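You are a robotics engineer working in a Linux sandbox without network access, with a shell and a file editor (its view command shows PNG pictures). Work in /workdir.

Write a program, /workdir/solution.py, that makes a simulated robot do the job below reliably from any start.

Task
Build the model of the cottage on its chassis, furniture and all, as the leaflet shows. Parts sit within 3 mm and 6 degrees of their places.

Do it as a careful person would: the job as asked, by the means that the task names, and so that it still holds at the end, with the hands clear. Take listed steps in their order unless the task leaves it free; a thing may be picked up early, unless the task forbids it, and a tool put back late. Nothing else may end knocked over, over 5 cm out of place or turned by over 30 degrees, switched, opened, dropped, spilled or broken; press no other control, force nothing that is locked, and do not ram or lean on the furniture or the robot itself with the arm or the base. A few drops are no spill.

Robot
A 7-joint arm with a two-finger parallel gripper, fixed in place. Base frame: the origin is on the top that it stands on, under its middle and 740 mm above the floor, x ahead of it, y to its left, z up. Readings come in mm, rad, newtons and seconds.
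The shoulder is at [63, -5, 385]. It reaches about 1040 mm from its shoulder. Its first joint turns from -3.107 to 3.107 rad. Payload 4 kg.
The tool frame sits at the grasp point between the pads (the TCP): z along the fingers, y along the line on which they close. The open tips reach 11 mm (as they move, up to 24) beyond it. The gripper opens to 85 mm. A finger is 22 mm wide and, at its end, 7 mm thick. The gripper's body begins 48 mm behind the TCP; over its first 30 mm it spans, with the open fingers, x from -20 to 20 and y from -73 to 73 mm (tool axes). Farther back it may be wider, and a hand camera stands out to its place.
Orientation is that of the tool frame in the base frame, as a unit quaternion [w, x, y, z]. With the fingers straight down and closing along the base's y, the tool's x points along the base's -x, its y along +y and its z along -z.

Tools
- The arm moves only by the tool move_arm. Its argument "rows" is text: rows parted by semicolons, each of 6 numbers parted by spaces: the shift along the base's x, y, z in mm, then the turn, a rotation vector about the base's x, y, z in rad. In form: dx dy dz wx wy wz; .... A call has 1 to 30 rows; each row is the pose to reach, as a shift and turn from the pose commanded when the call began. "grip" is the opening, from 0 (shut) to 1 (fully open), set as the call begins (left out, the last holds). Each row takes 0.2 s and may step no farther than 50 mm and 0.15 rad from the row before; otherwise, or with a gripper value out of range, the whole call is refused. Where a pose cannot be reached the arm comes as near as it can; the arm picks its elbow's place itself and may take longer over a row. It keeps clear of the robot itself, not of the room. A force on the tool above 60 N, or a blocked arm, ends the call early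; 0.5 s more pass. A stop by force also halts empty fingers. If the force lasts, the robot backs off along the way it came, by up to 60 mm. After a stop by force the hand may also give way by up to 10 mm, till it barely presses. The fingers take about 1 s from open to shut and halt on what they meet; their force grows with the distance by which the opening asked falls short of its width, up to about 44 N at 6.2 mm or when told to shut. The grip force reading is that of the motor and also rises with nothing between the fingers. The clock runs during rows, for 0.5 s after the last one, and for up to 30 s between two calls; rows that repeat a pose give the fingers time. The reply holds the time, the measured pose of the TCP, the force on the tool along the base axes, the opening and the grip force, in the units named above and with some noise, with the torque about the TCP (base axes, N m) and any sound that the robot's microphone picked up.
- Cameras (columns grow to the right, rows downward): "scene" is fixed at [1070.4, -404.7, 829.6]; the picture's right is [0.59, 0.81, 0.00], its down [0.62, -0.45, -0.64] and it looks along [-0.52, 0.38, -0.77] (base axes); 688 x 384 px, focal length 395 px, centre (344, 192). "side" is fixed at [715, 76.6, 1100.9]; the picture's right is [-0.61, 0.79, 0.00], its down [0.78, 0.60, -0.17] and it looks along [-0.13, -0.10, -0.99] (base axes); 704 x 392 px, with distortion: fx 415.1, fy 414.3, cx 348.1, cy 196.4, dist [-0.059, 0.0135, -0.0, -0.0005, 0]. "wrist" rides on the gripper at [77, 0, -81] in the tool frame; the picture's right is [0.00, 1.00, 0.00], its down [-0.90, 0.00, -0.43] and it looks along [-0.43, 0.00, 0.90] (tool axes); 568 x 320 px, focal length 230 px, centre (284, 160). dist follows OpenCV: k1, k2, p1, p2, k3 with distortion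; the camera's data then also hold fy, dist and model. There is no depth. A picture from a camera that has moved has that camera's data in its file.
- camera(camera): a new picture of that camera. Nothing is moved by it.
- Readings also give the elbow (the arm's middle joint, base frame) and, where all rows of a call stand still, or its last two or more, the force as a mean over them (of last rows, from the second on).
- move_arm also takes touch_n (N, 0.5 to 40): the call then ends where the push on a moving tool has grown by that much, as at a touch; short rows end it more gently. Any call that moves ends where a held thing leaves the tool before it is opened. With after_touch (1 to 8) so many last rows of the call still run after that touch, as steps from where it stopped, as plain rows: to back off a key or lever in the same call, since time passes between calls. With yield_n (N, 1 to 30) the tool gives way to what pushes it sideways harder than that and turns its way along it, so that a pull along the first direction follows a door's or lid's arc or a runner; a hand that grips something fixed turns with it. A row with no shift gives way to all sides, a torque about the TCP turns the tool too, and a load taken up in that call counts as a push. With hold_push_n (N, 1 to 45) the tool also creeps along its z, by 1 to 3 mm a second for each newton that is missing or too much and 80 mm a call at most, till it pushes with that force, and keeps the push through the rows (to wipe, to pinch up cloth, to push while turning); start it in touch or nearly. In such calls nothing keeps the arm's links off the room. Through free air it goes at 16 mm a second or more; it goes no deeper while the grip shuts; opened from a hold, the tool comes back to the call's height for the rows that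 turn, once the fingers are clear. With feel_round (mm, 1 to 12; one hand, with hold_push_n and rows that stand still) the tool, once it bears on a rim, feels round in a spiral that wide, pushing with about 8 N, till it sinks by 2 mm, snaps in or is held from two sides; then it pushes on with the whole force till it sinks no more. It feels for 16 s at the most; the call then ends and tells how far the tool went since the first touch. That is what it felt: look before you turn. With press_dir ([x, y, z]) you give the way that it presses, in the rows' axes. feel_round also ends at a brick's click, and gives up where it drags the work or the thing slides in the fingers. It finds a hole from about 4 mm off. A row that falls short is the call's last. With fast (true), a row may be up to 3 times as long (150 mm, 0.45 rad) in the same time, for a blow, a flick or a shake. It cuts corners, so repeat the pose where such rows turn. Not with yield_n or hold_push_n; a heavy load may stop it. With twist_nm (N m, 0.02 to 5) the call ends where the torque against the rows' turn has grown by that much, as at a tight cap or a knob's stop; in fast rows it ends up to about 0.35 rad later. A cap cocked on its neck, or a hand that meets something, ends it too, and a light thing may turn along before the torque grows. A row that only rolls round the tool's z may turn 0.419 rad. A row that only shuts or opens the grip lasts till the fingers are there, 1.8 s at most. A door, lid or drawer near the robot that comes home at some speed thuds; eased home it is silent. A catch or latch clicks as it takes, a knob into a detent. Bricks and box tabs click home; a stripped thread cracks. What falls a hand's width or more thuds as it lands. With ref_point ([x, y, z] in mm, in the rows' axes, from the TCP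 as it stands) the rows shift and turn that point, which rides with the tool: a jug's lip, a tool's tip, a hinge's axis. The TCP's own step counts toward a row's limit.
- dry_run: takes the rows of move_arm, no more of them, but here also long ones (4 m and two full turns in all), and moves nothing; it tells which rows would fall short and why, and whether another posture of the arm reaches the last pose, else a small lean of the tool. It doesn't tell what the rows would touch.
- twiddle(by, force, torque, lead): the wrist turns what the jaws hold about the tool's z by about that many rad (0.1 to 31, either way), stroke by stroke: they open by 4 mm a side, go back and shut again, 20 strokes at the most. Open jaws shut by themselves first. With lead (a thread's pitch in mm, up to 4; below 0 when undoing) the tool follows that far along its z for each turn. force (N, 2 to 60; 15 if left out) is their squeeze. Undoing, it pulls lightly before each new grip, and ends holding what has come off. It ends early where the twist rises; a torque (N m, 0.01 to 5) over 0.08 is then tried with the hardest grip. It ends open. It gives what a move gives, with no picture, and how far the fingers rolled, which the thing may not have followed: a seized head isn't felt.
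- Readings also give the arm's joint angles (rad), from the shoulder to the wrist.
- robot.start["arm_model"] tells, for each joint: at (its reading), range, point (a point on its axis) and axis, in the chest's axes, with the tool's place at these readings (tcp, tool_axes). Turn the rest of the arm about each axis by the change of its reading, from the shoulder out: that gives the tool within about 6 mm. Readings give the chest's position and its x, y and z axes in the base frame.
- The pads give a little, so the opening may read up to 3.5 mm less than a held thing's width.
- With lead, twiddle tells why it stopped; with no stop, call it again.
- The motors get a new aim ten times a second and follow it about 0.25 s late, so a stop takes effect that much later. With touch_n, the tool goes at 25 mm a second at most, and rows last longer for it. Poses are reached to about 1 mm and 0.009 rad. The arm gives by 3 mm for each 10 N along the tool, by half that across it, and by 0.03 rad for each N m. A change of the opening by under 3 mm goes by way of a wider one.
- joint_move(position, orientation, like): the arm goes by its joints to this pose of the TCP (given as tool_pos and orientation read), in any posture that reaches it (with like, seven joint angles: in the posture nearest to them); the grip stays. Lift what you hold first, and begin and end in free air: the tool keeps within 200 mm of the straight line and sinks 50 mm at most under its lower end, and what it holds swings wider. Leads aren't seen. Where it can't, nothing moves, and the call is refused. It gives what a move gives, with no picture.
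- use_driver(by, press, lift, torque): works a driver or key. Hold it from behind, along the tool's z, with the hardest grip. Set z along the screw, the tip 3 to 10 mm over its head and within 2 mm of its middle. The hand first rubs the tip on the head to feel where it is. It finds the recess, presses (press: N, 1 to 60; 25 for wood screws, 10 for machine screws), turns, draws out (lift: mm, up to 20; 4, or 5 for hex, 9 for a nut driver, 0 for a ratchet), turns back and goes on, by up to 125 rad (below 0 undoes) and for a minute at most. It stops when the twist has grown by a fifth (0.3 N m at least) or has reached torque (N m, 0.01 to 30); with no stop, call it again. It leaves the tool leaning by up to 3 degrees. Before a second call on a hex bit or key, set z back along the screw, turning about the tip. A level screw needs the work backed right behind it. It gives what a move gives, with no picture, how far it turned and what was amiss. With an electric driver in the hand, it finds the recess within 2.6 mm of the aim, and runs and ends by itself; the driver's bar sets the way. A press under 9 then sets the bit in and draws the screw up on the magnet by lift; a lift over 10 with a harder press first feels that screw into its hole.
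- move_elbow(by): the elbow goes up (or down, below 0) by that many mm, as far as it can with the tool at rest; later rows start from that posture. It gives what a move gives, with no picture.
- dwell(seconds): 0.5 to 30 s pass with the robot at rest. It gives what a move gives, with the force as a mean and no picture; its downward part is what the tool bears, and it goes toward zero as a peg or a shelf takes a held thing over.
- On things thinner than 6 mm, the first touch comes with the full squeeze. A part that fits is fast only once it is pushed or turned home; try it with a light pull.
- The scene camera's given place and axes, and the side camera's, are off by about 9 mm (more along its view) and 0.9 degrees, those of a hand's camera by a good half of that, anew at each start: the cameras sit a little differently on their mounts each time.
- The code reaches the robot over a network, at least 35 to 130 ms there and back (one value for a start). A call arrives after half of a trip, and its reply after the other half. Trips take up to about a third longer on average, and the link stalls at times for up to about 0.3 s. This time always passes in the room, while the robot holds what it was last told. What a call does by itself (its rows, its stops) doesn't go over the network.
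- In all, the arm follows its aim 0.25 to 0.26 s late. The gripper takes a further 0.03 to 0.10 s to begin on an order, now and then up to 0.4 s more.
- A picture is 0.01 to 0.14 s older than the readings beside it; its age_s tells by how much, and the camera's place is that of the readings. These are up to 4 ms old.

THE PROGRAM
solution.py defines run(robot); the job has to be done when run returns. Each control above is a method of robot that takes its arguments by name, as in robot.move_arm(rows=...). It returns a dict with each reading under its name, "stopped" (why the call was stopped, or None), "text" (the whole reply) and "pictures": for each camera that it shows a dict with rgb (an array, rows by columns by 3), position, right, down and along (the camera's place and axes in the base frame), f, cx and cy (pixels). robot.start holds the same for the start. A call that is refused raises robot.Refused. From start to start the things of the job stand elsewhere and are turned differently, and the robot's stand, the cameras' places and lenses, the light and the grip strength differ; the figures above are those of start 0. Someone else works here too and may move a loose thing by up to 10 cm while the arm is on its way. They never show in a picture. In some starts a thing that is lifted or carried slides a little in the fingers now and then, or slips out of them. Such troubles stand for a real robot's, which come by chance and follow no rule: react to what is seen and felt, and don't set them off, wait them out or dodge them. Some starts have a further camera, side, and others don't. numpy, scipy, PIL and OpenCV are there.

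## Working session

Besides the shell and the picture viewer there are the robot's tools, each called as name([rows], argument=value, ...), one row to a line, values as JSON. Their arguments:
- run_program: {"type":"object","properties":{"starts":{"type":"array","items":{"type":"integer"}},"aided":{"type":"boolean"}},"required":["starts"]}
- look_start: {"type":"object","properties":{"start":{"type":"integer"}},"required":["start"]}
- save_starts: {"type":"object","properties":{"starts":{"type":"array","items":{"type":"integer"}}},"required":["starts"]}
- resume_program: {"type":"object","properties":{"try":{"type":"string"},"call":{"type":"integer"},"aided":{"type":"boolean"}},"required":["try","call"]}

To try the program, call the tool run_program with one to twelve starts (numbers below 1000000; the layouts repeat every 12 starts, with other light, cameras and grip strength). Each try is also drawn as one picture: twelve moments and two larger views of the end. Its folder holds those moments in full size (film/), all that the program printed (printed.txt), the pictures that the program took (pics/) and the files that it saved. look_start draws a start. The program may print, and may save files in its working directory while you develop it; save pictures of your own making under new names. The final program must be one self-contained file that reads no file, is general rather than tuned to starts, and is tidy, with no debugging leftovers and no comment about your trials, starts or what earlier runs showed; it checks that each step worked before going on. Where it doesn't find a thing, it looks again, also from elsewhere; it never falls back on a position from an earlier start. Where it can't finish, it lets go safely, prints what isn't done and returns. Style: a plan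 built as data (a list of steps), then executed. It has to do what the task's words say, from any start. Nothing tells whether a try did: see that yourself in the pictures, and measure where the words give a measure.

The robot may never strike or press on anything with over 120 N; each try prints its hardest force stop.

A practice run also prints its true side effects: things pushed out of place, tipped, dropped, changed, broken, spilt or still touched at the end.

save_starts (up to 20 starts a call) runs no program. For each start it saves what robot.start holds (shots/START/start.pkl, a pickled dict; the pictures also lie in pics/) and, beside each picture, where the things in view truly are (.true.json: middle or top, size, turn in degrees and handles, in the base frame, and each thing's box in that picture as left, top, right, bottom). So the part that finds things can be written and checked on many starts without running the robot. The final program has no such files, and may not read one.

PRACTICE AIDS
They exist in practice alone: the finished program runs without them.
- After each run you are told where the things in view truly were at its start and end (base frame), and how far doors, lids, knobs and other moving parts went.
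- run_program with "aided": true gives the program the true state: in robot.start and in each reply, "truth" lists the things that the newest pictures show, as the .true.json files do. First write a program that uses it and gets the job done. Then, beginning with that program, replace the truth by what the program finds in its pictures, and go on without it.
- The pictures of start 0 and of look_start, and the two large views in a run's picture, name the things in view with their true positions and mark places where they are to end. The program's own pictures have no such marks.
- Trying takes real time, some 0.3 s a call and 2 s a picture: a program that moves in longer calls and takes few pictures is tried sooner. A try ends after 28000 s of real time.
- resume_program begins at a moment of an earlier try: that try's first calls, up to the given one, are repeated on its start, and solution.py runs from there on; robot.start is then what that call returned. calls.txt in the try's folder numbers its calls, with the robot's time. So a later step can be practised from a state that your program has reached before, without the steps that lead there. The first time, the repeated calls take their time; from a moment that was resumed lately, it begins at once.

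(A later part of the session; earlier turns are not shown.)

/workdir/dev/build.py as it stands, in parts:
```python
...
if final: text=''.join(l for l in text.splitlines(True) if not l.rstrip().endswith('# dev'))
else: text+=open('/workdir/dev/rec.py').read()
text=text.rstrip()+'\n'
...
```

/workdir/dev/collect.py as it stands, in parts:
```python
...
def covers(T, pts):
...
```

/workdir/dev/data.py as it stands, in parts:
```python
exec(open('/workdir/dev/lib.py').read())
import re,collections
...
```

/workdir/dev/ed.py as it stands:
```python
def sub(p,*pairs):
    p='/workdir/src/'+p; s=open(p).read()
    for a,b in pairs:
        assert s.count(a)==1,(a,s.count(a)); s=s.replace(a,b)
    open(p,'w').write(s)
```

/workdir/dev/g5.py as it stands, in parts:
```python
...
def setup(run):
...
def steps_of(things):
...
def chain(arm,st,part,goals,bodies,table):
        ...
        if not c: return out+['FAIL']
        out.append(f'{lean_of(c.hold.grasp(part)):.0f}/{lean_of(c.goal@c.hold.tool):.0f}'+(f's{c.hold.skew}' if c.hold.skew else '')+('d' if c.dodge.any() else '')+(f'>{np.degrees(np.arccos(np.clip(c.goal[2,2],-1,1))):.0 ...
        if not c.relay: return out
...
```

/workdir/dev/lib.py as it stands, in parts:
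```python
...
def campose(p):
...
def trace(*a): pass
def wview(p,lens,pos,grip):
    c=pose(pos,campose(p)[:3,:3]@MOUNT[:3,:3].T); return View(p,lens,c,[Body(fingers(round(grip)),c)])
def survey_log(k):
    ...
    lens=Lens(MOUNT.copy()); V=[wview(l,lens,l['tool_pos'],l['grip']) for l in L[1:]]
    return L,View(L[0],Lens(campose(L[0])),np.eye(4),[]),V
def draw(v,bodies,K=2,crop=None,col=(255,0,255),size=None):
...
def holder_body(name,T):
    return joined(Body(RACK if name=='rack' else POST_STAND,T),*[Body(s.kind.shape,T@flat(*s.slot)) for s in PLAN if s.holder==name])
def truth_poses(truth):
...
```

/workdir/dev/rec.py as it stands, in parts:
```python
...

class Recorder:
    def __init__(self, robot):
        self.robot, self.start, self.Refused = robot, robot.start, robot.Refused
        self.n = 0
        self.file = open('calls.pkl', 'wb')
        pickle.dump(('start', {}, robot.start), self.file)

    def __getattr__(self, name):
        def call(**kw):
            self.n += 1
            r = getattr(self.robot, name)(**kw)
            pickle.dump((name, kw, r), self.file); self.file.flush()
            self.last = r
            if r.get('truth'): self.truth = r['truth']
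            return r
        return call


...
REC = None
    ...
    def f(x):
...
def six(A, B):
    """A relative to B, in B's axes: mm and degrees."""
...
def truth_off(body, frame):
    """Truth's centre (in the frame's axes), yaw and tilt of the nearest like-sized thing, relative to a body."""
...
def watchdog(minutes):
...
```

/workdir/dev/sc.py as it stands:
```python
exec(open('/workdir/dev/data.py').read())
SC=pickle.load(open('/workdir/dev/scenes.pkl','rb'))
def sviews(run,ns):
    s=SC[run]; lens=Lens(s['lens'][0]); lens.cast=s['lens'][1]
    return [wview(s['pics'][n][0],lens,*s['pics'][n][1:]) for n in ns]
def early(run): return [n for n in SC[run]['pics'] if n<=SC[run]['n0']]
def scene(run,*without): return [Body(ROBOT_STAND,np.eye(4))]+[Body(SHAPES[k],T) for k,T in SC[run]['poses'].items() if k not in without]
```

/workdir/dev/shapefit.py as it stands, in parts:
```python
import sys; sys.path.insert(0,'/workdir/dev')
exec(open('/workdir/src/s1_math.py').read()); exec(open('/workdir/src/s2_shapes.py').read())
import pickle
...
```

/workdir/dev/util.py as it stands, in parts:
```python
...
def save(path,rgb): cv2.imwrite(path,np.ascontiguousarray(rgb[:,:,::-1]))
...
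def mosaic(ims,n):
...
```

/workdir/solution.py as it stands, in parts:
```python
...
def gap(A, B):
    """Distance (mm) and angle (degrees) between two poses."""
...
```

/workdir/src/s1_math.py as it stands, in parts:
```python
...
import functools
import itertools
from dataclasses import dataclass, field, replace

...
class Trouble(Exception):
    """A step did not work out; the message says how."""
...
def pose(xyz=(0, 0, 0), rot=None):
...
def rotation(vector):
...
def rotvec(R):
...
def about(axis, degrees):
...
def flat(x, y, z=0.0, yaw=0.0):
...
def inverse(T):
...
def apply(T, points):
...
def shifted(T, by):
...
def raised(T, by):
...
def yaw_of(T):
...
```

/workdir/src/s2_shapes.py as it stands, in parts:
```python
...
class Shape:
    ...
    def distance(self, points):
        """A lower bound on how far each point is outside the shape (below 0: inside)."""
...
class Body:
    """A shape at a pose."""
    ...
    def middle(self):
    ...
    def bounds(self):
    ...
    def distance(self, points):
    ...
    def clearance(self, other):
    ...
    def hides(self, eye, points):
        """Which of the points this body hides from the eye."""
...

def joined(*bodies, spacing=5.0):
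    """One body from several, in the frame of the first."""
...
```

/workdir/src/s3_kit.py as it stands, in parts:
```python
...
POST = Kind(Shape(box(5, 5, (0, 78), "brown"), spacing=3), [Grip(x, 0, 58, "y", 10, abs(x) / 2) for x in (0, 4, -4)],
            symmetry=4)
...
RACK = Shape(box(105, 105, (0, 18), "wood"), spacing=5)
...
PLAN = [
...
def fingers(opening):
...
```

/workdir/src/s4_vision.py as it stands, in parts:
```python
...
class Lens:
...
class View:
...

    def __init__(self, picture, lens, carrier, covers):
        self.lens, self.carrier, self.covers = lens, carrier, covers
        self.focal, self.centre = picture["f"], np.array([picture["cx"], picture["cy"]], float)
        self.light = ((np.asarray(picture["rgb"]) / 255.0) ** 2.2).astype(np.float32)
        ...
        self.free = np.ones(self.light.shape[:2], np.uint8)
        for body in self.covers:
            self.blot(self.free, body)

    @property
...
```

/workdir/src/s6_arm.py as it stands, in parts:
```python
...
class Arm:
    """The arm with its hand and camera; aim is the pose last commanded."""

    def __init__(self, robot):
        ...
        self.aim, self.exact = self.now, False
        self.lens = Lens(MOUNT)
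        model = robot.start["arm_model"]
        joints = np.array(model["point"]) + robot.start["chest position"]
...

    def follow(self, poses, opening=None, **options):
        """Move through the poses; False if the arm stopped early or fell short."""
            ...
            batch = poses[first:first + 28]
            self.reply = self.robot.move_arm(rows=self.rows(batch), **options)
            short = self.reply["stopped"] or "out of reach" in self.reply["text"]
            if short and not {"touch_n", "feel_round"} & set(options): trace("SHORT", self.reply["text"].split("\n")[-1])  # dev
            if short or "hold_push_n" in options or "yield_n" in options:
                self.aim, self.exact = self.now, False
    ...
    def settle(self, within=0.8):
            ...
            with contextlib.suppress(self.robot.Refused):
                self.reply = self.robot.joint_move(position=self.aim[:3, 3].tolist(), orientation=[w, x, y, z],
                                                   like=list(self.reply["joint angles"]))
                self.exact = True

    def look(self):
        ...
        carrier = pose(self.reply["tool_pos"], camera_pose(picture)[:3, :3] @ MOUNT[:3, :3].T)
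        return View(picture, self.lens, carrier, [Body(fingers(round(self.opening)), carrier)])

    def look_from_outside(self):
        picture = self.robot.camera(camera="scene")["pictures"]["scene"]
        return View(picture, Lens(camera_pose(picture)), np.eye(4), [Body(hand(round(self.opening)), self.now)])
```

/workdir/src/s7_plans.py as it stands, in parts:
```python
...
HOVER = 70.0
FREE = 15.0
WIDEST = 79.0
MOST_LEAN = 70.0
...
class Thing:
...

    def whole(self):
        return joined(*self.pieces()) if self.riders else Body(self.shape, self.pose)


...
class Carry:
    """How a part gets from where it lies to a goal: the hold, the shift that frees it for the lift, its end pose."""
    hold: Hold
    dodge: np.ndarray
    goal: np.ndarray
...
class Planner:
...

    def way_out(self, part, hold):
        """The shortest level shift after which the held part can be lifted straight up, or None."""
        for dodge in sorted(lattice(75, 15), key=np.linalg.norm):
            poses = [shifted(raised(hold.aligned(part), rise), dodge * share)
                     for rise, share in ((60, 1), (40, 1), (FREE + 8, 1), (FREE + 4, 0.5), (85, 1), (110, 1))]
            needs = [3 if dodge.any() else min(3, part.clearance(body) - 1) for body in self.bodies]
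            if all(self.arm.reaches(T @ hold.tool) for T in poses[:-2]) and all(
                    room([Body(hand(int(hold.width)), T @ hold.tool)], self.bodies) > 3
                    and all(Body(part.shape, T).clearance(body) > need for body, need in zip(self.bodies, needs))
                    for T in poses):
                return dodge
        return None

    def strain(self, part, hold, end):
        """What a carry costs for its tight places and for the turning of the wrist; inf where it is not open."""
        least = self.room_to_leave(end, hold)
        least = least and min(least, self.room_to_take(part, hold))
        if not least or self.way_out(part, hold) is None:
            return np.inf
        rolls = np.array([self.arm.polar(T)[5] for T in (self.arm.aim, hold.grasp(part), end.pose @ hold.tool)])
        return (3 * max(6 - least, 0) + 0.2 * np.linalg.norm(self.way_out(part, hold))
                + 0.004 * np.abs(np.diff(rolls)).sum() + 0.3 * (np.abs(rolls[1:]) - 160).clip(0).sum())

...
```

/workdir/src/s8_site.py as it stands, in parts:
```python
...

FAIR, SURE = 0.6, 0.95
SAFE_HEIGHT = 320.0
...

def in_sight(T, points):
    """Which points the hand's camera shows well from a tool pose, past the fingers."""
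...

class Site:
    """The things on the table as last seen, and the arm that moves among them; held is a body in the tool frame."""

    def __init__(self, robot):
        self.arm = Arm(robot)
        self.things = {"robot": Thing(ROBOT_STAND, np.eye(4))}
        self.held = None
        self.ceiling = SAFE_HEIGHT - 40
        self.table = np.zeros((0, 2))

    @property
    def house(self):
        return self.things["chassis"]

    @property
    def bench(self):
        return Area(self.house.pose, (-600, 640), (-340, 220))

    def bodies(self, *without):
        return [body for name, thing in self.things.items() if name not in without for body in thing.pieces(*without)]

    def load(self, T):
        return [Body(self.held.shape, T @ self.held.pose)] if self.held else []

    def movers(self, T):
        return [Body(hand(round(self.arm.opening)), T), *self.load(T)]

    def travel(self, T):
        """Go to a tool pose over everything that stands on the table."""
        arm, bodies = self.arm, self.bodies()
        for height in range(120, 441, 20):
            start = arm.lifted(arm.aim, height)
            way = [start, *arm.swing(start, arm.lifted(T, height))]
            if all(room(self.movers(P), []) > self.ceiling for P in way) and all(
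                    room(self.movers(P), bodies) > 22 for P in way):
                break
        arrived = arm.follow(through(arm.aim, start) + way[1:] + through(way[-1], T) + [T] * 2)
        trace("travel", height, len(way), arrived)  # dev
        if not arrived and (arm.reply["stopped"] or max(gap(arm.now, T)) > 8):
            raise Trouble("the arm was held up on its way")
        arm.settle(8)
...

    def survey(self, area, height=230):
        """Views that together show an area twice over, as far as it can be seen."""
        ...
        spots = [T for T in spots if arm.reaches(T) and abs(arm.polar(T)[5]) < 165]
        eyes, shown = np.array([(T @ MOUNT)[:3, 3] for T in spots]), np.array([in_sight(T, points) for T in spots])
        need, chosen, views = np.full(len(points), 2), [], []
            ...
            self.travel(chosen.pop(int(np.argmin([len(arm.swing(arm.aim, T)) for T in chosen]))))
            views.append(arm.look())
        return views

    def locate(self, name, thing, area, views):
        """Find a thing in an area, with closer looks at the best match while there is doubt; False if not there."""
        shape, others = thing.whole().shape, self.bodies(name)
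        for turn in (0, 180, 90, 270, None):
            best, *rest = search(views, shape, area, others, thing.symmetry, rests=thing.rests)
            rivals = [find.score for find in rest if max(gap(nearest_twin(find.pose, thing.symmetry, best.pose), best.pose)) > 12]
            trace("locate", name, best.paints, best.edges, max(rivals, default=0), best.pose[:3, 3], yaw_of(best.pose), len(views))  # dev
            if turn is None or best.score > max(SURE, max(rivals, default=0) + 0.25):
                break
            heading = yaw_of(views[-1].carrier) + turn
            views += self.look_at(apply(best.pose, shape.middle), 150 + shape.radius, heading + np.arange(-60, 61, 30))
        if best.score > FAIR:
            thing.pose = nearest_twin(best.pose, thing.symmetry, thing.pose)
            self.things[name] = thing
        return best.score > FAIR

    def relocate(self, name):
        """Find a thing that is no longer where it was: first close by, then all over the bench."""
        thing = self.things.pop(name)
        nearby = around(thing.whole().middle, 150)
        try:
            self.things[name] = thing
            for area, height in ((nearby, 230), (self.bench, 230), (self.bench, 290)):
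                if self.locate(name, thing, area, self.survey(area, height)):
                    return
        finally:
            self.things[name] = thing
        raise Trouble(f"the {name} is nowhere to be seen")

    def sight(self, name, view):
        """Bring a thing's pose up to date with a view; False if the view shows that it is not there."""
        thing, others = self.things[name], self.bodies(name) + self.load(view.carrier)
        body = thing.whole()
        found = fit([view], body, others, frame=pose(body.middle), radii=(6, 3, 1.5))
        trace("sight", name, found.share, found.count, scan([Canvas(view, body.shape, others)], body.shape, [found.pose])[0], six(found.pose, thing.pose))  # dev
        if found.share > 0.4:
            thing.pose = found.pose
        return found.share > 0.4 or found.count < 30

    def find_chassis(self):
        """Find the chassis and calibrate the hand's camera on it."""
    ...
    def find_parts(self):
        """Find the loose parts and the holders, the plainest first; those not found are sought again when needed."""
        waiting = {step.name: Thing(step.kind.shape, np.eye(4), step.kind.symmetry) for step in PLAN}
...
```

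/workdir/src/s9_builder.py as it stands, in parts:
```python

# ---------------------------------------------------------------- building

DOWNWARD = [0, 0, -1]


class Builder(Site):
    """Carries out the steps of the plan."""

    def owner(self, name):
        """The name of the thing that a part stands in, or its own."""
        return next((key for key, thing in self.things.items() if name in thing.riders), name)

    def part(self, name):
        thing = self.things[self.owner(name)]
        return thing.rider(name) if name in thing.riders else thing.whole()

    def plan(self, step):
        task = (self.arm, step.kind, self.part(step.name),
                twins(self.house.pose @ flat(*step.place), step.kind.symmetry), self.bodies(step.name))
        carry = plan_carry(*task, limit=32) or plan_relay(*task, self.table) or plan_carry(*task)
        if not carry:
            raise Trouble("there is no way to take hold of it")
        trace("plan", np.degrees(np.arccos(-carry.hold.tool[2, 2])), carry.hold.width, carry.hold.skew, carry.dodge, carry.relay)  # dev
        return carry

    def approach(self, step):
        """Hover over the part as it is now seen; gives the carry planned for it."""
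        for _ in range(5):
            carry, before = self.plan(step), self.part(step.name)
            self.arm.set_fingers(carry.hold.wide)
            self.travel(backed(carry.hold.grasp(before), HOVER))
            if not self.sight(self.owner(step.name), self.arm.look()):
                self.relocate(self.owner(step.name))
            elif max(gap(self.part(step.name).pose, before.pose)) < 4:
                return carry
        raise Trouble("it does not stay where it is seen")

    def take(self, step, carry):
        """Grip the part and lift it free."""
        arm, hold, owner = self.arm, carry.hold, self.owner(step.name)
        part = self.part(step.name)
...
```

```bash
cd /workdir; cat > dev/g6.py <<'E'
exec(open('/workdir/dev/g5.py').read().split("if __name__")[0])
for run,name in (('014_start133','main roof'),):
    arm,things,table=setup(run)
    for st,part,goals,bodies in steps_of(things):
        if st.name!=name: continue
        p=Planner(arm,st.kind,part,goals,bodies,table); names=[n for k,t in things.items() for n in [k]+list(t.riders)]
        ok=[h for h in holds(st.kind) if p.room_to_take(part,h)]; hold=ok[2]; print(hold.tool[:3,3],lean_of(hold.tool))
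        print([round(Body(part.shape,raised(part.pose,z)).clearance(bodies[0])) for z in range(0,130,10)])
        for dodge in sorted(lattice(75,15),key=np.linalg.norm)[:45]:
            poses=[shifted(raised(hold.aligned(part),rise),dodge*share) for rise,share in ((60,1),(40,1),(FREE+8,1),(FREE+4,.5),(85,1),(110,1))]
            bad=[(i,'reach') for i,T in enumerate(poses[:-2]) if not arm.reaches(T@hold.tool)]+[(i,n) for i,T in enumerate(poses) for n,b in zip(names,bodies) if Body(part.shape,T).clearance(b)<3]+[(i,'h',n) for i,T in enumerate(poses) for n,b in zip(names,bodies) if Body(hand(44),T@hold.tool).clearance(b)<3]
            if len(bad)<4: print(dodge[:2],bad)
r=Run('014_start133'); b=Body(SHAPES['main roof'],SC['014_start133']['poses']['main roof'])
V=[v for v in sviews('014_start133',early('014_start133')) if v.shows(b.middle)]
save('/tmp/a.png',mosaic([draw(v,[Body(ROBOT_STAND,np.eye(4))],K=1,col=(255,255,0)) for v in V[:4]],2))
E
python dev/g6.py
```

```text
[-7.09  0.   51.71] 29.999999999999993
[19, 19, 13, 3, 2, -6, -13, -14, -14, -11, -1, 9, 16]
[15.  0.] [(0, 'robot'), (4, 'robot')]
[ 15. -15.] [(0, 'robot'), (4, 'robot')]
[15. 15.] [(0, 'robot'), (2, 'steps'), (4, 'robot')]
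[30.  0.] [(0, 'robot'), (2, 'steps'), (4, 'robot')]
[ 15. -30.] [(0, 'robot'), (4, 'robot')]
[15. 30.] [(0, 'robot'), (2, 'steps'), (4, 'robot')]
[ 30. -15.] [(0, 'robot'), (4, 'robot')]
[30. 15.] [(0, 'robot'), (2, 'steps'), (4, 'robot')]
[ 30. -30.] [(0, 'robot'), (4, 'robot')]
[45.  0.] [(0, 'robot'), (2, 'steps'), (4, 'robot')]
[ 15. -45.] [(0, 'robot'), (4, 'robot'), (5, 'robot')]
[ 45. -15.] [(0, 'robot'), (2, 'steps'), (4, 'robot')]
[ 30. -45.] [(0, 'robot'), (4, 'robot')]
[ 45. -30.] [(0, 'robot'), (4, 'robot')]
```

View /tmp/a.png

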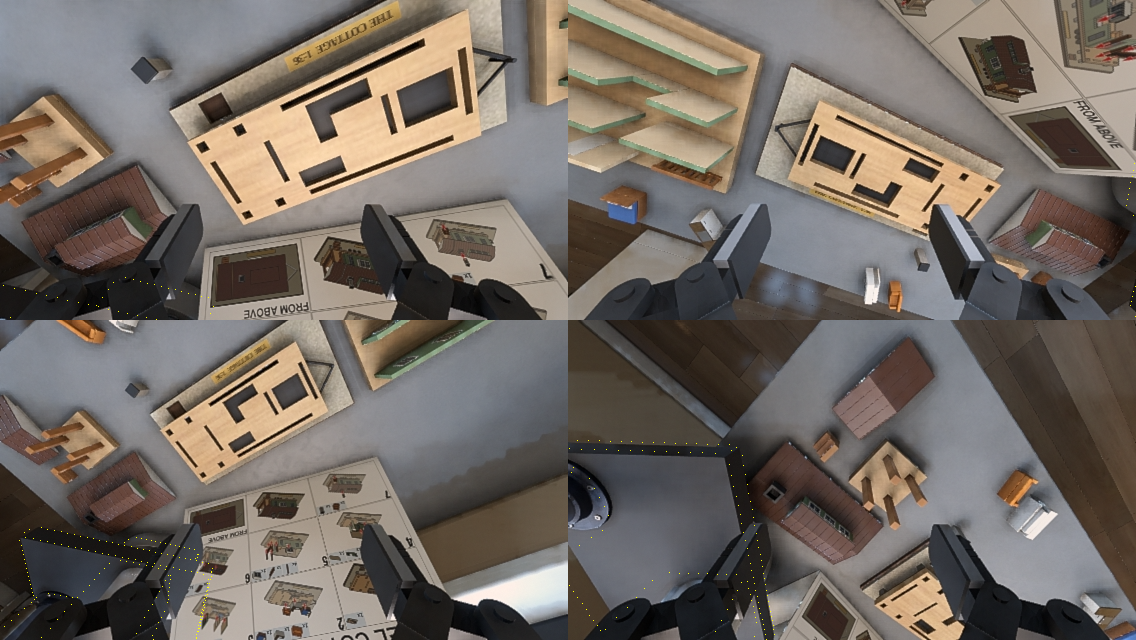

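```bash
cd /workdir; python - <<'E'
exec(open('/workdir/dev/ed.py').read())
s=open('src/s7_plans.py').read()
a=s.index('    def way_out'); b=s.index('    def strain')
s=s[:a]+'''    def way_out(self, part, hold):
        """The shifts that lead the held part up from among its neighbours, stepping aside where need be, or None."""
        needs = [min(3, part.clearance(body) - 1) for body in self.bodies]
        queue, seen = [(0, [(0, 0, 0)])], set()
        while queue and len(seen) < 150:
            effort, way = heapq.heappop(queue)
            x, y, level = way[-1]
            if way[-1] in seen:
                continue
            seen.add(way[-1])
            moved = Body(part.shape, shifted(hold.aligned(part), (x, y, RISES[level])))
            tool = moved.pose @ hold.tool
            if ((level > 4 or self.arm.reaches(tool)) and room([Body(hand(int(hold.width)), tool)], self.bodies) > 2
                    and all(moved.clearance(body) > (3 if x or y else need) for body, need in zip(self.bodies, needs))):
                if level == len(RISES) - 1:
                    return [np.array([x, y, RISES[level]]) for x, y, level in way if level <= 4]
                heapq.heappush(queue, (effort - 1, way + [(x, y, level + 1)]))
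                for dx, dy in ((15, 0), (-15, 0), (0, 15), (0, -15)) if level <= 4 else ():
                    heapq.heappush(queue, (effort + 1, way + [(x + dx, y + dy, level)]))
        return None

'''+s[b:]
open('src/s7_plans.py','w').write(s)
sub('s7_plans.py',('FREE = 15.0\n','RISES = (15, 25, 35, 45, 60, 80, 105)\n'),
('0.2 * np.linalg.norm(self.way_out(part, hold))','0.2 * np.linalg.norm(self.way_out(part, hold)[-1][:2])'),
('the hold, the shift that frees it for the lift, its end pose."""\n    hold: Hold\n    dodge: np.ndarray','the hold, the shifts that lift it free, its end pose."""\n    hold: Hold\n    lift: list'))
sub('s1_math.py',('import itertools\n','import heapq\nimport itertools\n'))
E
sed -i "s/c.dodge.any()/c.lift[-1][:2].any()/" dev/g5.py
(timeout 400 python dev/g5.py 0 2 > /tmp/o0 2>&1 & timeout 400 python dev/g5.py 1 2 > /tmp/o1 2>&1; wait); cat /tmp/o0 /tmp/o1
```

```text
132 end wa:10/10 partit:15/15 main r:25/25d steps:15/15 chimne:25/25 9
134 end wa:20/20 partit:25/25 railin:5/5 post 1:5/5 main r:30/30d(2s) steps:15/15 10
136 post 1:10/10 post 2:15/15 post 4:5/5 porch :40/40s-24>0,0/0(4s) main r:5/5 steps:15/15 12
138 end wa:10/10 partit:15/15 main r:25/25d(2s) steps:0/0>0,15/15(2s) 11
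140 end wa:20/20 partit:25/25 long w:5/5 railin:5/5 main r:25/25 steps:0/0>0,20/20 7
142 bed:25/25 end wa:10/10 partit:15/15 post 1:5/5 main r:25/25 steps:15/15 4
133 bed:20/20 end wa:10/10 partit:15/15 main r:35/35d(5s) steps:15/15 chimne:5/5 12
135 end wa:5/5 partit:10/10 main r:35/35 steps:15/15 5
137 sofa:50/50s-12>0,0/0 long w:5/5 post 2:5/5 porch :25/25s12>0,25/25(4s) steps:25/25 9
139 end wa:15/15 partit:20/20 long w:5/5 main r:35/35d steps:15/15 7
141 kitche:20/20 end wa:15/15 partit:15/15 long w:5/5 main r:40/40d>0,5/5 steps:15/15 7
143 end wa:10/10 partit:20/20 window:15/15 main r:30/30 steps:15/15 6
```

```bash
cd /workdir; cat > dev/g7.py <<'E'
exec(open('/workdir/dev/g5.py').read().split("if __name__")[0])
rng=np.random.default_rng(int(sys.argv[1])); tally=collections.Counter()
for run in sorted(SC)[1:][int(sys.argv[1])::int(sys.argv[2])]:
    arm,things,table=setup(run); out=[]; t0=time.time()
    for st,part,goals,bodies in steps_of(things):
        if rng.random()<.55 or 'roof' in st.name: continue
        R=[T for T in resting_poses(st.kind.shape) if T[2,2]<.99 and (st.kind.shape.high[1]>3.1 or abs(T[2,1])>.9) and not (st.kind is POST and T[2,2]<-.5)]
        for _ in range(300):
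            u=rng.random(); p=part.middle*u+goals[0].middle*(1-u)+rng.normal(size=3)*40; rest=R[rng.integers(len(R))]; rest=pose(-apply(rest,st.kind.shape.middle)*(1,1,0))@rest
            b=Body(part.shape,flat(*p[:2],0,rng.uniform(0,360))@rest)
            if all(b.clearance(o)>1 for o in bodies): break
        else: continue
        t=time.time(); c=chain(arm,st,b,goals,bodies,table); t=time.time()-t; tally[c[-1] if c[-1] in('FAIL','LOOP') else 'ok']+=1
        out.append(f'{st.name[:6]}[{np.degrees(np.arccos(b.pose[2,2])):.0f},c{min(b.clearance(o) for o in bodies):.0f},r{np.hypot(b.middle[0]-63,b.middle[1]):.0f}]:'+','.join(c)+(f'({t:.0f}s)' if t>4 else ''))
    print(run[-3:],' '.join(out),flush=True)
print(tally)
E
(timeout 500 python dev/g7.py 0 2 > /tmp/o0 2>&1 & timeout 500 python dev/g7.py 1 2 > /tmp/o1 2>&1; wait); cat /tmp/o0 /tmp/o1
```

```text
132 sofa[90,c16,r454]:30/60>0,0/0(4s) kitche[87,c23,r521]:37/50 post 1[90,c2,r300]:0/0>90,30/60>0,0/0(5s) window[180,c11,r414]:30/60>90,45/45(4s) steps[90,c71,r431]:45/45>0,15/15(4s) chimne[180,c28,r230]:FAIL
134 bed[90,c35,r617]:55/35>0,0/0(4s) entran[90,c17,r643]:30/60>90,30/60 notche[90,c7,r571]:30/60>90,30/60>0,0/0 long w[90,c4,r568]:FAIL railin[90,c24,r613]:0/0>90,45/45>0,0/0(7s) post 3[90,c9,r295]:FAIL chimne[87,c9,r343]:FAIL
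136 sofa[90,c22,r502]:30/60>0,0/0 kitche[87,c25,r516]:37/50 bed[90,c20,r490]:45/45 partit[90,c7,r439]:FAIL railin[90,c3,r433]:0/0>90,45/45>0,0/0 post 1[90,c3,r771]:FAIL post 2[90,c9,r618]:0/0>90,30/60>0,0/0 post 3[90,c10,r604]:30/60>0,0/0 post 4[90,c3,r650]:0/0>90,30/60>0,0/0
138 bed[165,c8,r401]:15/60>90,55/35 partit[90,c2,r679]:30/60>90,35/55 railin[90,c2,r290]:FAIL post 1[90,c18,r277]:0/0>90,30/60>0,0/0(4s) steps[90,c10,r348]:45/45>0,15/15 chimne[87,c7,r380]:57/30>0,0/0
140 sofa[158,c7,r290]:23/45>90,30/60>0,0/0 kitche[90,c2,r443]:0/0>90,30/60>0,0/0(4s) end wa[90,c3,r657]:30/60>90,30/60 long w[90,c8,r677]:30/60>90,35/55>0,0/0 railin[90,c7,r518]:0/0>90,45/45>0,0/0 post 2[90,c3,r367]:0/0>90,30/60>0,0/0 post 3[90,c3,r315]:0/0>90,30/60>0,0/0(5s) post 4[90,c9,r441]:30/60>0,0/0 steps[90,c7,r375]:45/45>0,15/15
142 sofa[90,c5,r439]:15/15>90,35/55>0,0/0(4s) kitche[90,c3,r463]:30/30>90,30/60>0,0/0 bed[165,c12,r772]:15/60>90,45/45>0,0/0 long w[90,c4,r582]:0/0>90,30/60>90,60/30 post 1[90,c10,r270]:0/0>90,30/60>0,5/5 post 3[90,c4,r325]:0/0>90,30/60>0,0/0 steps[90,c75,r362]:45/45>0,15/15
Counter({'ok': 37, 'FAIL': 7})
133 kitche[87,c20,r567]:52/35 bed[90,c28,r696]:0/0>90,45/45 entran[90,c16,r584]:30/60>90,50/40 partit[90,c7,r596]:0/0>90,30/60>90,45/45 railin[90,c1,r307]:FAIL post 3[90,c21,r265]:30/60>0,0/0(5s) post 4[90,c4,r227]:FAIL window[90,c10,r421]:45/45>0,0/0 steps[135,c35,r292]:FAIL chimne[87,c17,r393]:42/45>0,0/0
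135 kitche[90,c10,r360]:0/0>90,45/45>0,0/0(4s) bed[90,c3,r553]:0/0>90,40/50 railin[90,c2,r647]:0/0>90,45/45>0,0/0 post 1[90,c13,r212]:FAIL
137 bed[90,c15,r588]:0/0>90,30/60>0,0/0 partit[90,c5,r479]:30/60>90,45/45 long w[90,c10,r169]:30/60d>90,70/20 window[90,c37,r544]:0/0>90,45/45 chimne[87,c5,r537]:FAIL
139 railin[90,c24,r586]:0/0>90,45/45>0,0/0 post 1[90,c24,r229]:15/15>90,30/60>0,0/0(4s) post 3[90,c12,r197]:30/30d>90,45/45>0,0/0(5s) post 4[90,c18,r461]:30/60>0,0/0 steps[90,c17,r395]:0/0>90,45/45>0,15/15
141 sofa[90,c3,r473]:30/60>0,0/0 entran[90,c29,r636]:30/60>90,30/60>0,10/10 end wa[90,c3,r610]:0/0>90,30/60>90,30/60 partit[90,c18,r685]:30/60>90,30/60>0,10/10 railin[90,c3,r606]:0/0>90,45/45>0,0/0 post 1[90,c22,r269]:0/0>90,30/60>0,5/5(4s) steps[90,c31,r406]:0/0>90,30/60>0,15/15(5s)
143 bed[90,c58,r640]:55/35>0,0/0 partit[90,c5,r837]:FAIL post 1[90,c5,r287]:30/60>0,0/0 post 2[90,c13,r349]:FAIL
Counter({'ok': 28, 'FAIL': 7})
```

```bash
cd /workdir; python - <<'E'
exec(open('/workdir/dev/ed.py').read())
sub('s4_vision.py',('''        self.lens, self.carrier, self.covers = lens, carrier, covers
''','''        self.lens, self.carrier, self.covers = lens, carrier, []
'''),('def __init__(self, picture, lens, carrier, covers):','def __init__(self, picture, lens, carrier, cover):'),
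('''        for body in self.covers:
            self.blot(self.free, body)
''','''        self.cover(cover)

    def cover(self, body):
        self.covers.append(body)
        self.blot(self.free, body)
'''))
sub('s6_arm.py',
('''    """The arm with its hand and camera; aim is the pose last commanded."""''','''    """The arm with its hand and camera; aim is the pose last commanded, held a body in the tool frame."""'''),
('''        self.lens = Lens(MOUNT)
''','''        self.held, self.held_width = None, 0.0
        self.lens = Lens(MOUNT)
'''),
('''    def follow(self, poses''','''    def note(self, reply):
        self.reply = reply
        if self.held and (abs(self.opening - self.held_width) > 3 or "left the tool" in (reply["stopped"] or "")):
            self.held, self.aim, self.exact = None, self.now, False
            raise Trouble("it slipped from the fingers")

    def follow(self, poses'''),
('self.reply = self.robot.move_arm(rows=self.rows(batch), **options)','self.note(self.robot.move_arm(rows=self.rows(batch), **options))'),
(''' or "hold_push_n" in options or "yield_n" in options:''',''' or "hold_push_n" in options:'''),
('''                self.reply = self.robot.joint_move(position=self.aim[:3, 3].tolist(), orientation=[w, x, y, z],
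                                                   like=list(self.reply["joint angles"]))
''','''                self.note(self.robot.joint_move(position=self.aim[:3, 3].tolist(), orientation=[w, x, y, z],
                                                like=list(self.reply["joint angles"])))
'''),
('[Body(fingers(round(self.opening)), carrier)])','Body(fingers(round(self.opening)), carrier))'),
('[Body(hand(round(self.opening)), self.now)])','Body(hand(round(self.opening)), self.now))'))
sub('s7_plans.py',('''    def whole(self):
        return joined(*self.pieces()) if self.riders else Body(self.shape, self.pose)
''','''    def whole(self):
        return Body(joined(self.shape, *self.riders.values()), self.pose)
'''))
s=open('src/s2_shapes.py').read()
s=s[:s.index('def joined')]+'''@functools.lru_cache(maxsize=8)
def joined(shape, *bodies):
    """A shape together with bodies that are placed in its frame."""
    more = [solid.moved(body.pose) for body in bodies for solid in body.shape.solids]
    return Shape(*shape.solids, *more, spacing=5) if more else shape
'''
open('src/s2_shapes.py','w').write(s)

s=open('src/s8_site.py').read()
a=s.index('class Site:'); b=s.index('    def survey(')
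s=s[:a]+'''class Site:
    """The things on the table as last seen, and the arm that moves among them, no lower than least_height."""

    def __init__(self, robot):
        self.arm = Arm(robot)
        self.things = {"robot": Thing(ROBOT_STAND, np.eye(4))}
        self.least_height = SAFE_HEIGHT - 40
        self.table = np.zeros((0, 2))
        self.hold = None

    @property
    def house(self):
        return self.things["chassis"]

    @property
    def bench(self):
        return Area(self.house.pose, (-600, 640), (-340, 220))

    def bodies(self, *without):
        return [body for name, thing in self.things.items() if name not in without for body in thing.pieces(*without)]

    def load(self, T):
        return Body(self.arm.held.shape, T @ self.arm.held.pose)

    def movers(self, T):
        return [Body(hand(round(self.arm.opening)), T)] + ([self.load(T)] if self.arm.held else [])

    def travel(self, T):
        """Go to a tool pose over everything that stands on the table."""
        arm, bodies = self.arm, self.bodies()
        for height in range(120, 441, 20):
            start = arm.lifted(arm.aim, height)
            way = [start, *arm.swing(start, arm.lifted(T, height))]
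            if all(room(self.movers(P), []) > self.least_height for P in way) and all(
                    room(self.movers(P), bodies) > 22 for P in way):
                break
        arrived = arm.follow(through(arm.aim, start) + way[1:] + through(way[-1], T) + [T] * 2)
        if not arrived and (arm.reply["stopped"] or max(gap(arm.now, T)) > 8):
            raise Trouble("the arm was held up on its way")
        arm.settle(8)

    def look(self):
        """A view from the hand; a held part that has slid between the pads is followed in it."""
        view = self.arm.look()
        if self.arm.held:
            part, tool = self.load(view.carrier), view.carrier
            kept = fit([view], part, slack=(0.3, 0.5, 0.3, 0.3, 0.3, 0.3), frame=tool, radii=(2, 1.5))
            slid = fit([view], part, slack=(3, 0.5, 5, 0.3, 5, 0.3), frame=tool, radii=(12, 6, 3, 1.5))
            trace("hold", kept.share, slid.share, slid.count, six(inverse(tool) @ slid.pose @ inverse(self.arm.held.pose), np.eye(4)), "true", truth_off(part, tool))  # dev
            if slid.share > kept.share + 0.25:
                self.arm.held = Body(part.shape, self.hold.centred(inverse(tool) @ slid.pose))
            view.cover(self.load(tool))
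        return view

    def look_at(self, target, distance, yaws=range(0, 360, 30), tilt=0):
        """A list with one view of a point, from the handiest of these headings; empty if none is open."""
        arm, bodies = self.arm, self.bodies()
        spots = [(vantage(target, yaw, other, distance), abs(other - tilt)) for other in (0, 20, -20, 35) for yaw in yaws]
        spots = [(len(arm.swing(arm.aim, T)) + 2 * off, T) for T, off in spots
                 if arm.reaches(T) and abs(arm.polar(T)[5]) < 165]
        screens = [body for body in bodies if body.distance(target[None])[0] > 1]
        for _, T in sorted(spots, key=lambda spot: spot[0]):
            if room(self.movers(T), bodies) > 25 and not any(body.hides(eye_of(T), target[None])[0] for body in screens):
                self.travel(T)
                return [self.look()]
        return []

'''+s[b:]
a=s.index('    def locate('); b=s.index('    def find_chassis')
s=s[:a]+'''    def locate(self, name, thing, area, views):
        """Find a thing in an area, with closer looks at the best matches while there is doubt; False if not there."""
        shape, others = thing.whole().shape, self.bodies(name)
        finds = search(views, shape, area, others, thing.symmetry)
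        for turn in (0, 180, 90, None) if finds else ():
            best = max(finds, key=lambda find: find.score)
            rival = max((find.score for find in finds
                         if max(gap(nearest_twin(find.pose, thing.symmetry, best.pose), best.pose)) > 12), default=0)
            trace("locate", name, best.paints, best.edges, rival, best.pose[:3, 3], yaw_of(best.pose), len(views))  # dev
            if best.edges > FAIR and best.score > (rival + 0.05 if turn is None else max(rival + 0.2, SURE)):
                thing.pose = nearest_twin(best.pose, thing.symmetry, thing.pose)
                self.things[name] = thing
                return True
            if turn is not None:
                middle = apply(best.pose, shape.middle)
                views += self.look_at(middle, 200 + shape.radius, yaw_of(views[-1].carrier) + turn + np.arange(-60, 61, 30))
                finds = [find for find in finds if np.linalg.norm(apply(find.pose, shape.middle) - middle) > 30]
                finds += search(views, shape, around(middle, 30), others, thing.symmetry) or [Find(best.pose, 0, 0)]
        return False

    def relocate(self, name):
        """Find a thing that a view did not show where it was: by a better look, close by, then all over the bench."""
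        thing = self.things[name]
        body = thing.whole()
        if any(self.sight(name, view, 0.55, 0) for view in self.look_at(body.middle, 200 + body.shape.radius)):
            return
        for area, height in ((around(body.middle, 150), 250), (self.bench, 290)):
            if self.locate(name, thing, area, self.survey(area, height)):
                return
        raise Trouble(f"the {name} is nowhere to be seen")

    def sight(self, name, view, least=0.4, too_few=30):
        """Bring a thing's pose up to date with a view; False if enough of it should show, but too little does."""
        thing = self.things[name]
        body = thing.whole()
        found = fit([view], body, self.bodies(name), frame=pose(body.middle), radii=(6, 3, 1.5))
        trace("sight", name, found.share, found.count, 0.0, six(found.pose, thing.pose))  # dev
        if found.share > max(least, 0.4):
            thing.pose = found.pose
        return found.share > least or found.count < too_few

'''+s[b:]
s=s.replace('self.ceiling','self.least_height').replace('FAIR, SURE = 0.6, 0.95','FAIR, SURE = 0.5, 0.8')
s=s.replace('''def in_sight(''','''def eye_of(T):
    return (T @ MOUNT)[:3, 3]


def in_sight(''').replace('np.array([(T @ MOUNT)[:3, 3] for T in spots])','np.array([eye_of(T) for T in spots])').replace('''            views.append(arm.look())
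        return views''','''            views.append(self.look())
        return views''')
s=s.replace("those not found are sought again when needed.","those not found are sought again from other heights.")
open('src/s8_site.py','w').write(s)

open('src/s9_builder.py','w').write('''
# ---------------------------------------------------------------- building

DOWNWARD = [0, 0, -1]
ATTEMPTS = 14


def seated(body, goal):
    """Whether a part is at its goal pose: down all round, and neither aside nor askew."""
    rise = (apply(body.pose, body.shape.corners) - apply(goal, body.shape.corners))[:, 2]
    aside = np.linalg.norm((body.middle - apply(goal, body.shape.middle))[:2])
    return rise.mean() < 2 and rise.max() < 3.5 and aside < 2.7 and gap(body.pose, goal)[1] < 5


class Builder(Site):
    """Carries out the steps of the plan."""

    def owner(self, name):
        """The name of the thing that a part stands in, or its own."""
        return next((key for key, thing in self.things.items() if name in thing.riders), name)

    def part(self, name):
        thing = self.things[self.owner(name)]
        return thing.rider(name) if name in thing.riders else thing.whole()

    def planner(self, step, part):
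        goals = [Body(part.shape, T) for T in twins(self.house.pose @ flat(*step.place), step.kind.symmetry)]
        return Planner(self.arm, step.kind, part, goals, self.bodies(step.name), self.table)

    def approach(self, step):
        """Hover over the part as it is now seen; gives the carry planned for it."""
        for _ in range(4):
            before = self.part(step.name)
            carry = self.planner(step, before).plan()
            if not carry:
                raise Trouble("there is no way to take hold of it")
            trace("plan", lean_of(carry.hold.grasp(before)), lean_of(carry.goal @ carry.hold.tool), carry.hold.width, carry.hold.skew, carry.lift[-1], carry.relay, carry.goal[2, 2])  # dev
            self.arm.set_fingers(carry.hold.wide)
            self.travel(backed(carry.hold.grasp(before), HOVER))
            if not self.sight(self.owner(step.name), self.look()):
                self.relocate(self.owner(step.name))
                if max(gap(self.part(step.name).pose, before.pose)) < 4:
                    self.travel(backed(carry.hold.grasp(before), HOVER))
            if max(gap(self.part(step.name).pose, before.pose)) < 4:
                return carry
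        raise Trouble("it does not stay where it is seen")

    def take(self, step, carry):
        """Grip the part and lift it free."""
        arm, hold, owner, part = self.arm, carry.hold, self.owner(step.name), self.part(step.name)
        grasp = hold.grasp(part)
        if arm.go(grasp, touch_n=8):
            arm.settle()
        if gap(arm.now, grasp)[0] < 4:
            arm.set_fingers(0)
        trace("grip", six(arm.now, grasp), arm.opening, hold.width)  # dev
        if abs(arm.opening - hold.width) > 3.5:
            arm.set_fingers(hold.wide)
            arm.go(backed(arm.aim, HOVER), step=15)
            self.relocate(owner)
            raise Trouble("the fingers did not close on it")
        self.hold, arm.held_width = hold, arm.opening
        arm.held = Body(part.shape, hold.centred(inverse(arm.now) @ hold.aligned(part)))
        if owner == step.name:
            del self.things[owner]
        else:
            del self.things[owner].riders[step.name]
            self.things[owner].symmetry = 1
        first, *later = [shifted(arm.aim, by) for by in carry.lift]
        if not arm.follow(line(arm.aim, first, 5) + through(first, *later)):
            raise Trouble("it does not come free")

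    def tool_for(self, T, rise=0.0, shift=(0, 0, 0)):
        """The tool pose that puts the held part at a pose, or above and beside it (along the chassis' axes)."""
        return shifted(raised(T, rise), self.house.pose[:3, :3] @ shift) @ inverse(self.arm.held.pose)

    def height_over(self, T):
        return self.load(self.arm.now).pose[2, 3] - T[2, 3]

    def let_go(self):
        arm = self.arm
        arm.held = None
        arm.follow([arm.aim] * 2, opening=self.hold.loose)
        arm.go(backed(arm.aim, HOVER), step=15)
        arm.settle(8)

    def put_down(self, step, stop):
        """Stand the held part on the table."""
        arm = self.arm
        self.travel(self.tool_for(stop, 45))
        self.look()
        arm.settle()
        arm.follow(line(arm.aim, self.tool_for(stop, 14), 8) + line(self.tool_for(stop, 14), self.tool_for(stop, -4), 2), touch_n=4)
        trace("put", six(self.load(arm.now).pose, stop), bool(arm.reply["stopped"]))  # dev
        if self.height_over(stop) > 20:
            arm.go(raised(arm.aim, 40))
            raise Trouble("something is in the way on the table")
        self.things[step.name] = Thing(step.kind.shape, stop, step.kind.symmetry)
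        self.let_go()

    def set_aside(self, step):
        """Stand the held part on the table, so that it can be taken afresh."""
        stop = self.planner(step, self.load(self.arm.now)).stop_for(self.hold)
        if stop is None:
            raise Trouble("there is no room to put it down")
        self.put_down(step, stop)

    def line_up(self, step, place):
        """Bring the held part to just above its place, by sight of both."""
        arm, house = self.arm, self.house
        low = step.depth + 12
        high = max(house.whole().shape.high[2] + 16 - place[2, 3], low + 5)
        for _ in range(3):
            before = house.pose
            self.travel(self.tool_for(house.pose @ place, high, np.add(step.aside, step.peek)))
            if not self.sight("chassis", self.look()):
                self.relocate("chassis")
                if not self.planner(step, self.load(arm.now)).room_to_leave(Body(step.kind.shape, house.pose @ place), self.hold):
                    raise Trouble("this hold no longer suits its place")
                if max(gap(house.pose, before)) > 3:
                    continue
                self.travel(self.tool_for(house.pose @ place, high, step.aside))
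            over, near = [self.tool_for(house.pose @ place, rise, step.aside) for rise in (high, low)]
            arm.go(over)
            if arm.go(near, touch_n=8) and self.sight("chassis", self.look(), 0.2, 60):
                arm.go(self.tool_for(house.pose @ place, low - 2))
                arm.settle()
                return
            trace("TROUBLE no way down")  # dev
            arm.go(over, step=15)
        raise Trouble("the way down to its place is not clear")

    def seat(self, step, goal):
        """Lower the part into its place, and feel for that where it stops short; False if it stays on the rim."""
        arm = self.arm
        arm.follow(line(arm.aim, self.tool_for(goal, -2), 2), touch_n=4)
        first = self.height_over(goal)
        trace("down", six(self.load(arm.now).pose, goal), bool(arm.reply["stopped"]))  # dev
        arm.follow([arm.aim] * 4, hold_push_n=12, press_dir=DOWNWARD, **({"feel_round": 2.5} if first > 1.8 else {}))
        trace("push", six(self.load(arm.now).pose, goal), arm.reply["text"].split("\\n")[-1][-130:] if first > 1.8 else "")  # dev
        last = self.height_over(goal)
        return last < step.depth - 4 or first - last > step.depth - 2

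    def inspect(self, step, place):
        """Look at the part that was let go, from above and from the side, and note whether it sits in its place."""
        shape, views = step.kind.shape, [self.look()]
        self.house.riders[step.name] = Body(shape, place)
        self.sight("chassis", views[0])
        goal, others = self.house.pose @ place, self.bodies(step.name)
        centre = goal @ pose(shape.middle)
        starts = [(0, 0), (5, 0), (step.depth, 0)] + [(5, 4), (5, -4)] * (shape.high[0] > 40)
        starts = [raised(centre @ pose(rot=about("y", tilt)), rise) @ pose(-shape.middle) for rise, tilt in starts]
        for yaws in ((90, 65, 115, 270, 245, 295), (30, 150, 210, 330)):
            views += self.look_at(apply(centre, (0, 0, 0.6 * shape.middle[2])), 250, yaw_of(goal) + np.array(yaws), 20)
            fits = [fit(views, Body(shape, T), others, (1, 1, 3, 2, 3, 1.5), centre) for T in starts]
            best = max(fits, key=lambda found: found.share + 0.08 * seated(Body(shape, found.pose), goal))
            trace("sits", np.array([f.share for f in fits]), best.count, six(best.pose, goal), seated(Body(shape, best.pose), goal), len(views), "true", truth_off(Body(shape, goal), goal))  # dev
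            if best.share > 0.45 and seated(Body(shape, best.pose), goal):
                return
        del self.house.riders[step.name]
        if best.share > 0.45:
            self.things[step.name] = Thing(shape, best.pose, step.kind.symmetry)
        raise Trouble("it does not sit in its place")

    def insert(self, step, place):
        self.line_up(step, place)
        if not self.seat(step, self.house.pose @ place):
            self.arm.go(raised(self.arm.aim, 20), shifted(raised(self.arm.aim, 25), self.house.pose[:3, :3] @ step.aside), step=5)
            raise Trouble("it does not go into its place")
        self.let_go()
        self.inspect(step, place)

    def move(self, step):
        """Carry the part one stage on: into its place, or to a stop on the table from which that is easier."""
        carry = self.approach(step)
        place = inverse(self.house.pose) @ carry.goal
        self.take(step, carry)
        if carry.relay:
            self.put_down(step, carry.goal)
        else:
            self.insert(step, place)

    def find_fallen(self, step):
        arm = self.arm
        spot = arm.now[:3, 3]
        trace("FALLEN", spot)  # dev
        arm.go(arm.lifted(arm.aim, 200), step=20)
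        arm.set_fingers(FULL_OPENING)
        self.survey(around(spot, 130), 250)
        t = truth_of(step, spot)  # dev
        trace("surveyed", t)  # dev
        for yaw in (0, 120, 240):
            self.look_at(np.array(t["centre"] if t else spot * (1, 1, 0.2)), 280, yaw + np.arange(-30, 31, 30), 20)
        keep_state(self, step, spot)  # dev

    def carry_out(self, step):
        """Bring one part into its place, from whatever state the last attempt has left it in."""
        trace("=====", step.name, self.arm.reply["time_s"], time.process_time())  # dev
        for _ in range(ATTEMPTS):
            try:
                if self.arm.held:
                    self.set_aside(step)
                elif self.owner(step.name) in self.things:
                    self.move(step)
                else:
                    self.find_fallen(step)
                    return  # dev
            except Trouble as trouble:
                print(f"{step.name}: {trouble}; trying again")
                trace("TROUBLE", trouble)  # dev
                if _ > 4: raise  # dev
            if self.owner(step.name) == "chassis":
                return
        raise Trouble(f"the {step.name} would not go into its place")

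    def withdraw(self):
        """Lower anything still held until it bears on something, let go of it, and raise the hand clear."""
        arm = self.arm
        with contextlib.suppress(Trouble):
            if arm.held:
                arm.go(raised(arm.aim, -self.load(arm.aim).bounds[0][2] - 3), step=10, touch_n=4)
                self.let_go()
        arm.go(arm.lifted(arm.aim, SAFE_HEIGHT))


def run(robot):
    global REC  # dev
    robot = REC = Recorder(robot)  # dev
    watchdog(45)  # dev
    builder, left = Builder(robot), list(PLAN)
    try:
        builder.find_chassis()
        builder.find_leaflet()
        builder.find_parts()
        while left:
            builder.carry_out(left[0])
            left.pop(0)
    except (Trouble, robot.Refused) as trouble:
        print(f"Stopped: {trouble}. Not in place: {', '.join(step.name for step in left)}.")
    builder.withdraw()
    trace("END", len(left), builder.arm.reply["time_s"], time.process_time())  # dev
''')
s=open('dev/rec.py').read()
s=s.replace('''        def call(**kw):
            self.n += 1
''','''        def call(**kw):
            if name == 'move_arm' and not kw.pop('plain', 0) and (r := self.inject(kw)): return r
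            self.n += 1
''').replace('''    def __getattr__(self, name):''','''    def inject(self, kw):
        """Practice only: open the fingers at a random row of a carry."""
        if 'grip' in kw:
            self.fuse = int(self.rng.integers(1, 45)) if kw['grip'] == 0 and self.rng.random() < DROP_CHANCE and self.drops < MOST_DROPS else None
            return None
        if self.fuse is None or 'hold_push_n' in kw: return None
        rows = kw['rows'].split(';')
        if self.fuse >= len(rows):
            self.fuse -= len(rows); return None
        k, self.fuse = self.fuse, None
        v = np.array([r.split() for r in rows], float)
        base = v[k - 1] if k else np.zeros(6)
        width = self.last['grip_width']
        if k: self.move_arm(**{**kw, 'rows': ';'.join(rows[:k])}, plain=1)
        rest = [np.r_[r[:3] - base[:3], rotvec(rotation(r[3:]) @ rotation(base[3:]).T)] for r in v[k:k + 2]]
        self.move_arm(rows=';'.join(' '.join(f'{x:.5f}' for x in r) for r in rest), grip=min((width + 4) / 85, 1), plain=1)
        self.drops += 1
        trace('INJECTED', k)
        return {**self.last, 'stopped': 'the held thing left the tool'}

    def __getattr__(self, name):''').replace('''        self.n = 0
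''','''        self.n = 0
        self.fuse, self.drops, self.truth = None, 0, []
        self.rng = np.random.default_rng(int(robot.start['pictures']['scene']['rgb'].sum()) + SEED)
''').replace('class Recorder:','DROP_CHANCE, MOST_DROPS, SEED = @DROPS@\n\n\nclass Recorder:')
s+='''

def truth_of(step, spot):
    size = np.sort(step.kind.shape.high - step.kind.shape.low)
    seen = [t for t in REC.seen.values() if np.abs(np.sort(t['size']) - size).max() < 3]
    return min(seen, key=lambda t: np.linalg.norm((t['centre'] - spot)[:2]) - 200 * (t['tilt'] > 8), default=None)


def keep_state(site, step, spot):
    state = {k: (t.pose, {n: b.pose for n, b in t.riders.items()}) for k, t in site.things.items()}
    with open('states.pkl', 'ab') as f:
        pickle.dump(dict(n=REC.n, step=step.name, spot=spot, things=state, truth=truth_of(step, spot), table=site.table), f)
'''
s=s.replace("if r.get('truth'): self.truth = r['truth']","if r.get('truth'):\n                self.truth = r['truth']\n                self.seen.update({(t['name'], i if t['name'] == 'porch post' else 0): t for i, t in enumerate(t for t in sorted(self.truth, key=lambda t: t['name'] != 'porch post'))})").replace("self.fuse, self.drops, self.truth = None, 0, []","self.fuse, self.drops, self.truth, self.seen = None, 0, [], {}")
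open('dev/rec.py','w').write(s)
s=open('dev/build.py').read()
s=s.replace("else: text+=open('/workdir/dev/rec.py').read()","else: text+=open('/workdir/dev/rec.py').read().replace('@DROPS@',sys.argv[1] if len(sys.argv)>1 else '0, 0, 0')")
open('dev/build.py','w').write(s)
s=open('dev/lib.py').read()
s=s.replace("[Body(fingers(round(grip)),c)])","Body(fingers(round(grip)),c))").replace("View(L[0],Lens(campose(L[0])),np.eye(4),[])","None").replace("return joined(Body(RACK if name=='rack' else POST_STAND,T),*[Body(s.kind.shape,T@flat(*s.slot)) for s in PLAN if s.holder==name])","return Body(joined(RACK if name=='rack' else POST_STAND,*[Body(s.kind.shape,flat(*s.slot)) for s in PLAN if s.holder==name]),T)")
open('dev/lib.py','w').write(s)
E
python dev/build.py "0.3,5,0"
```

```text
1782 lines
```

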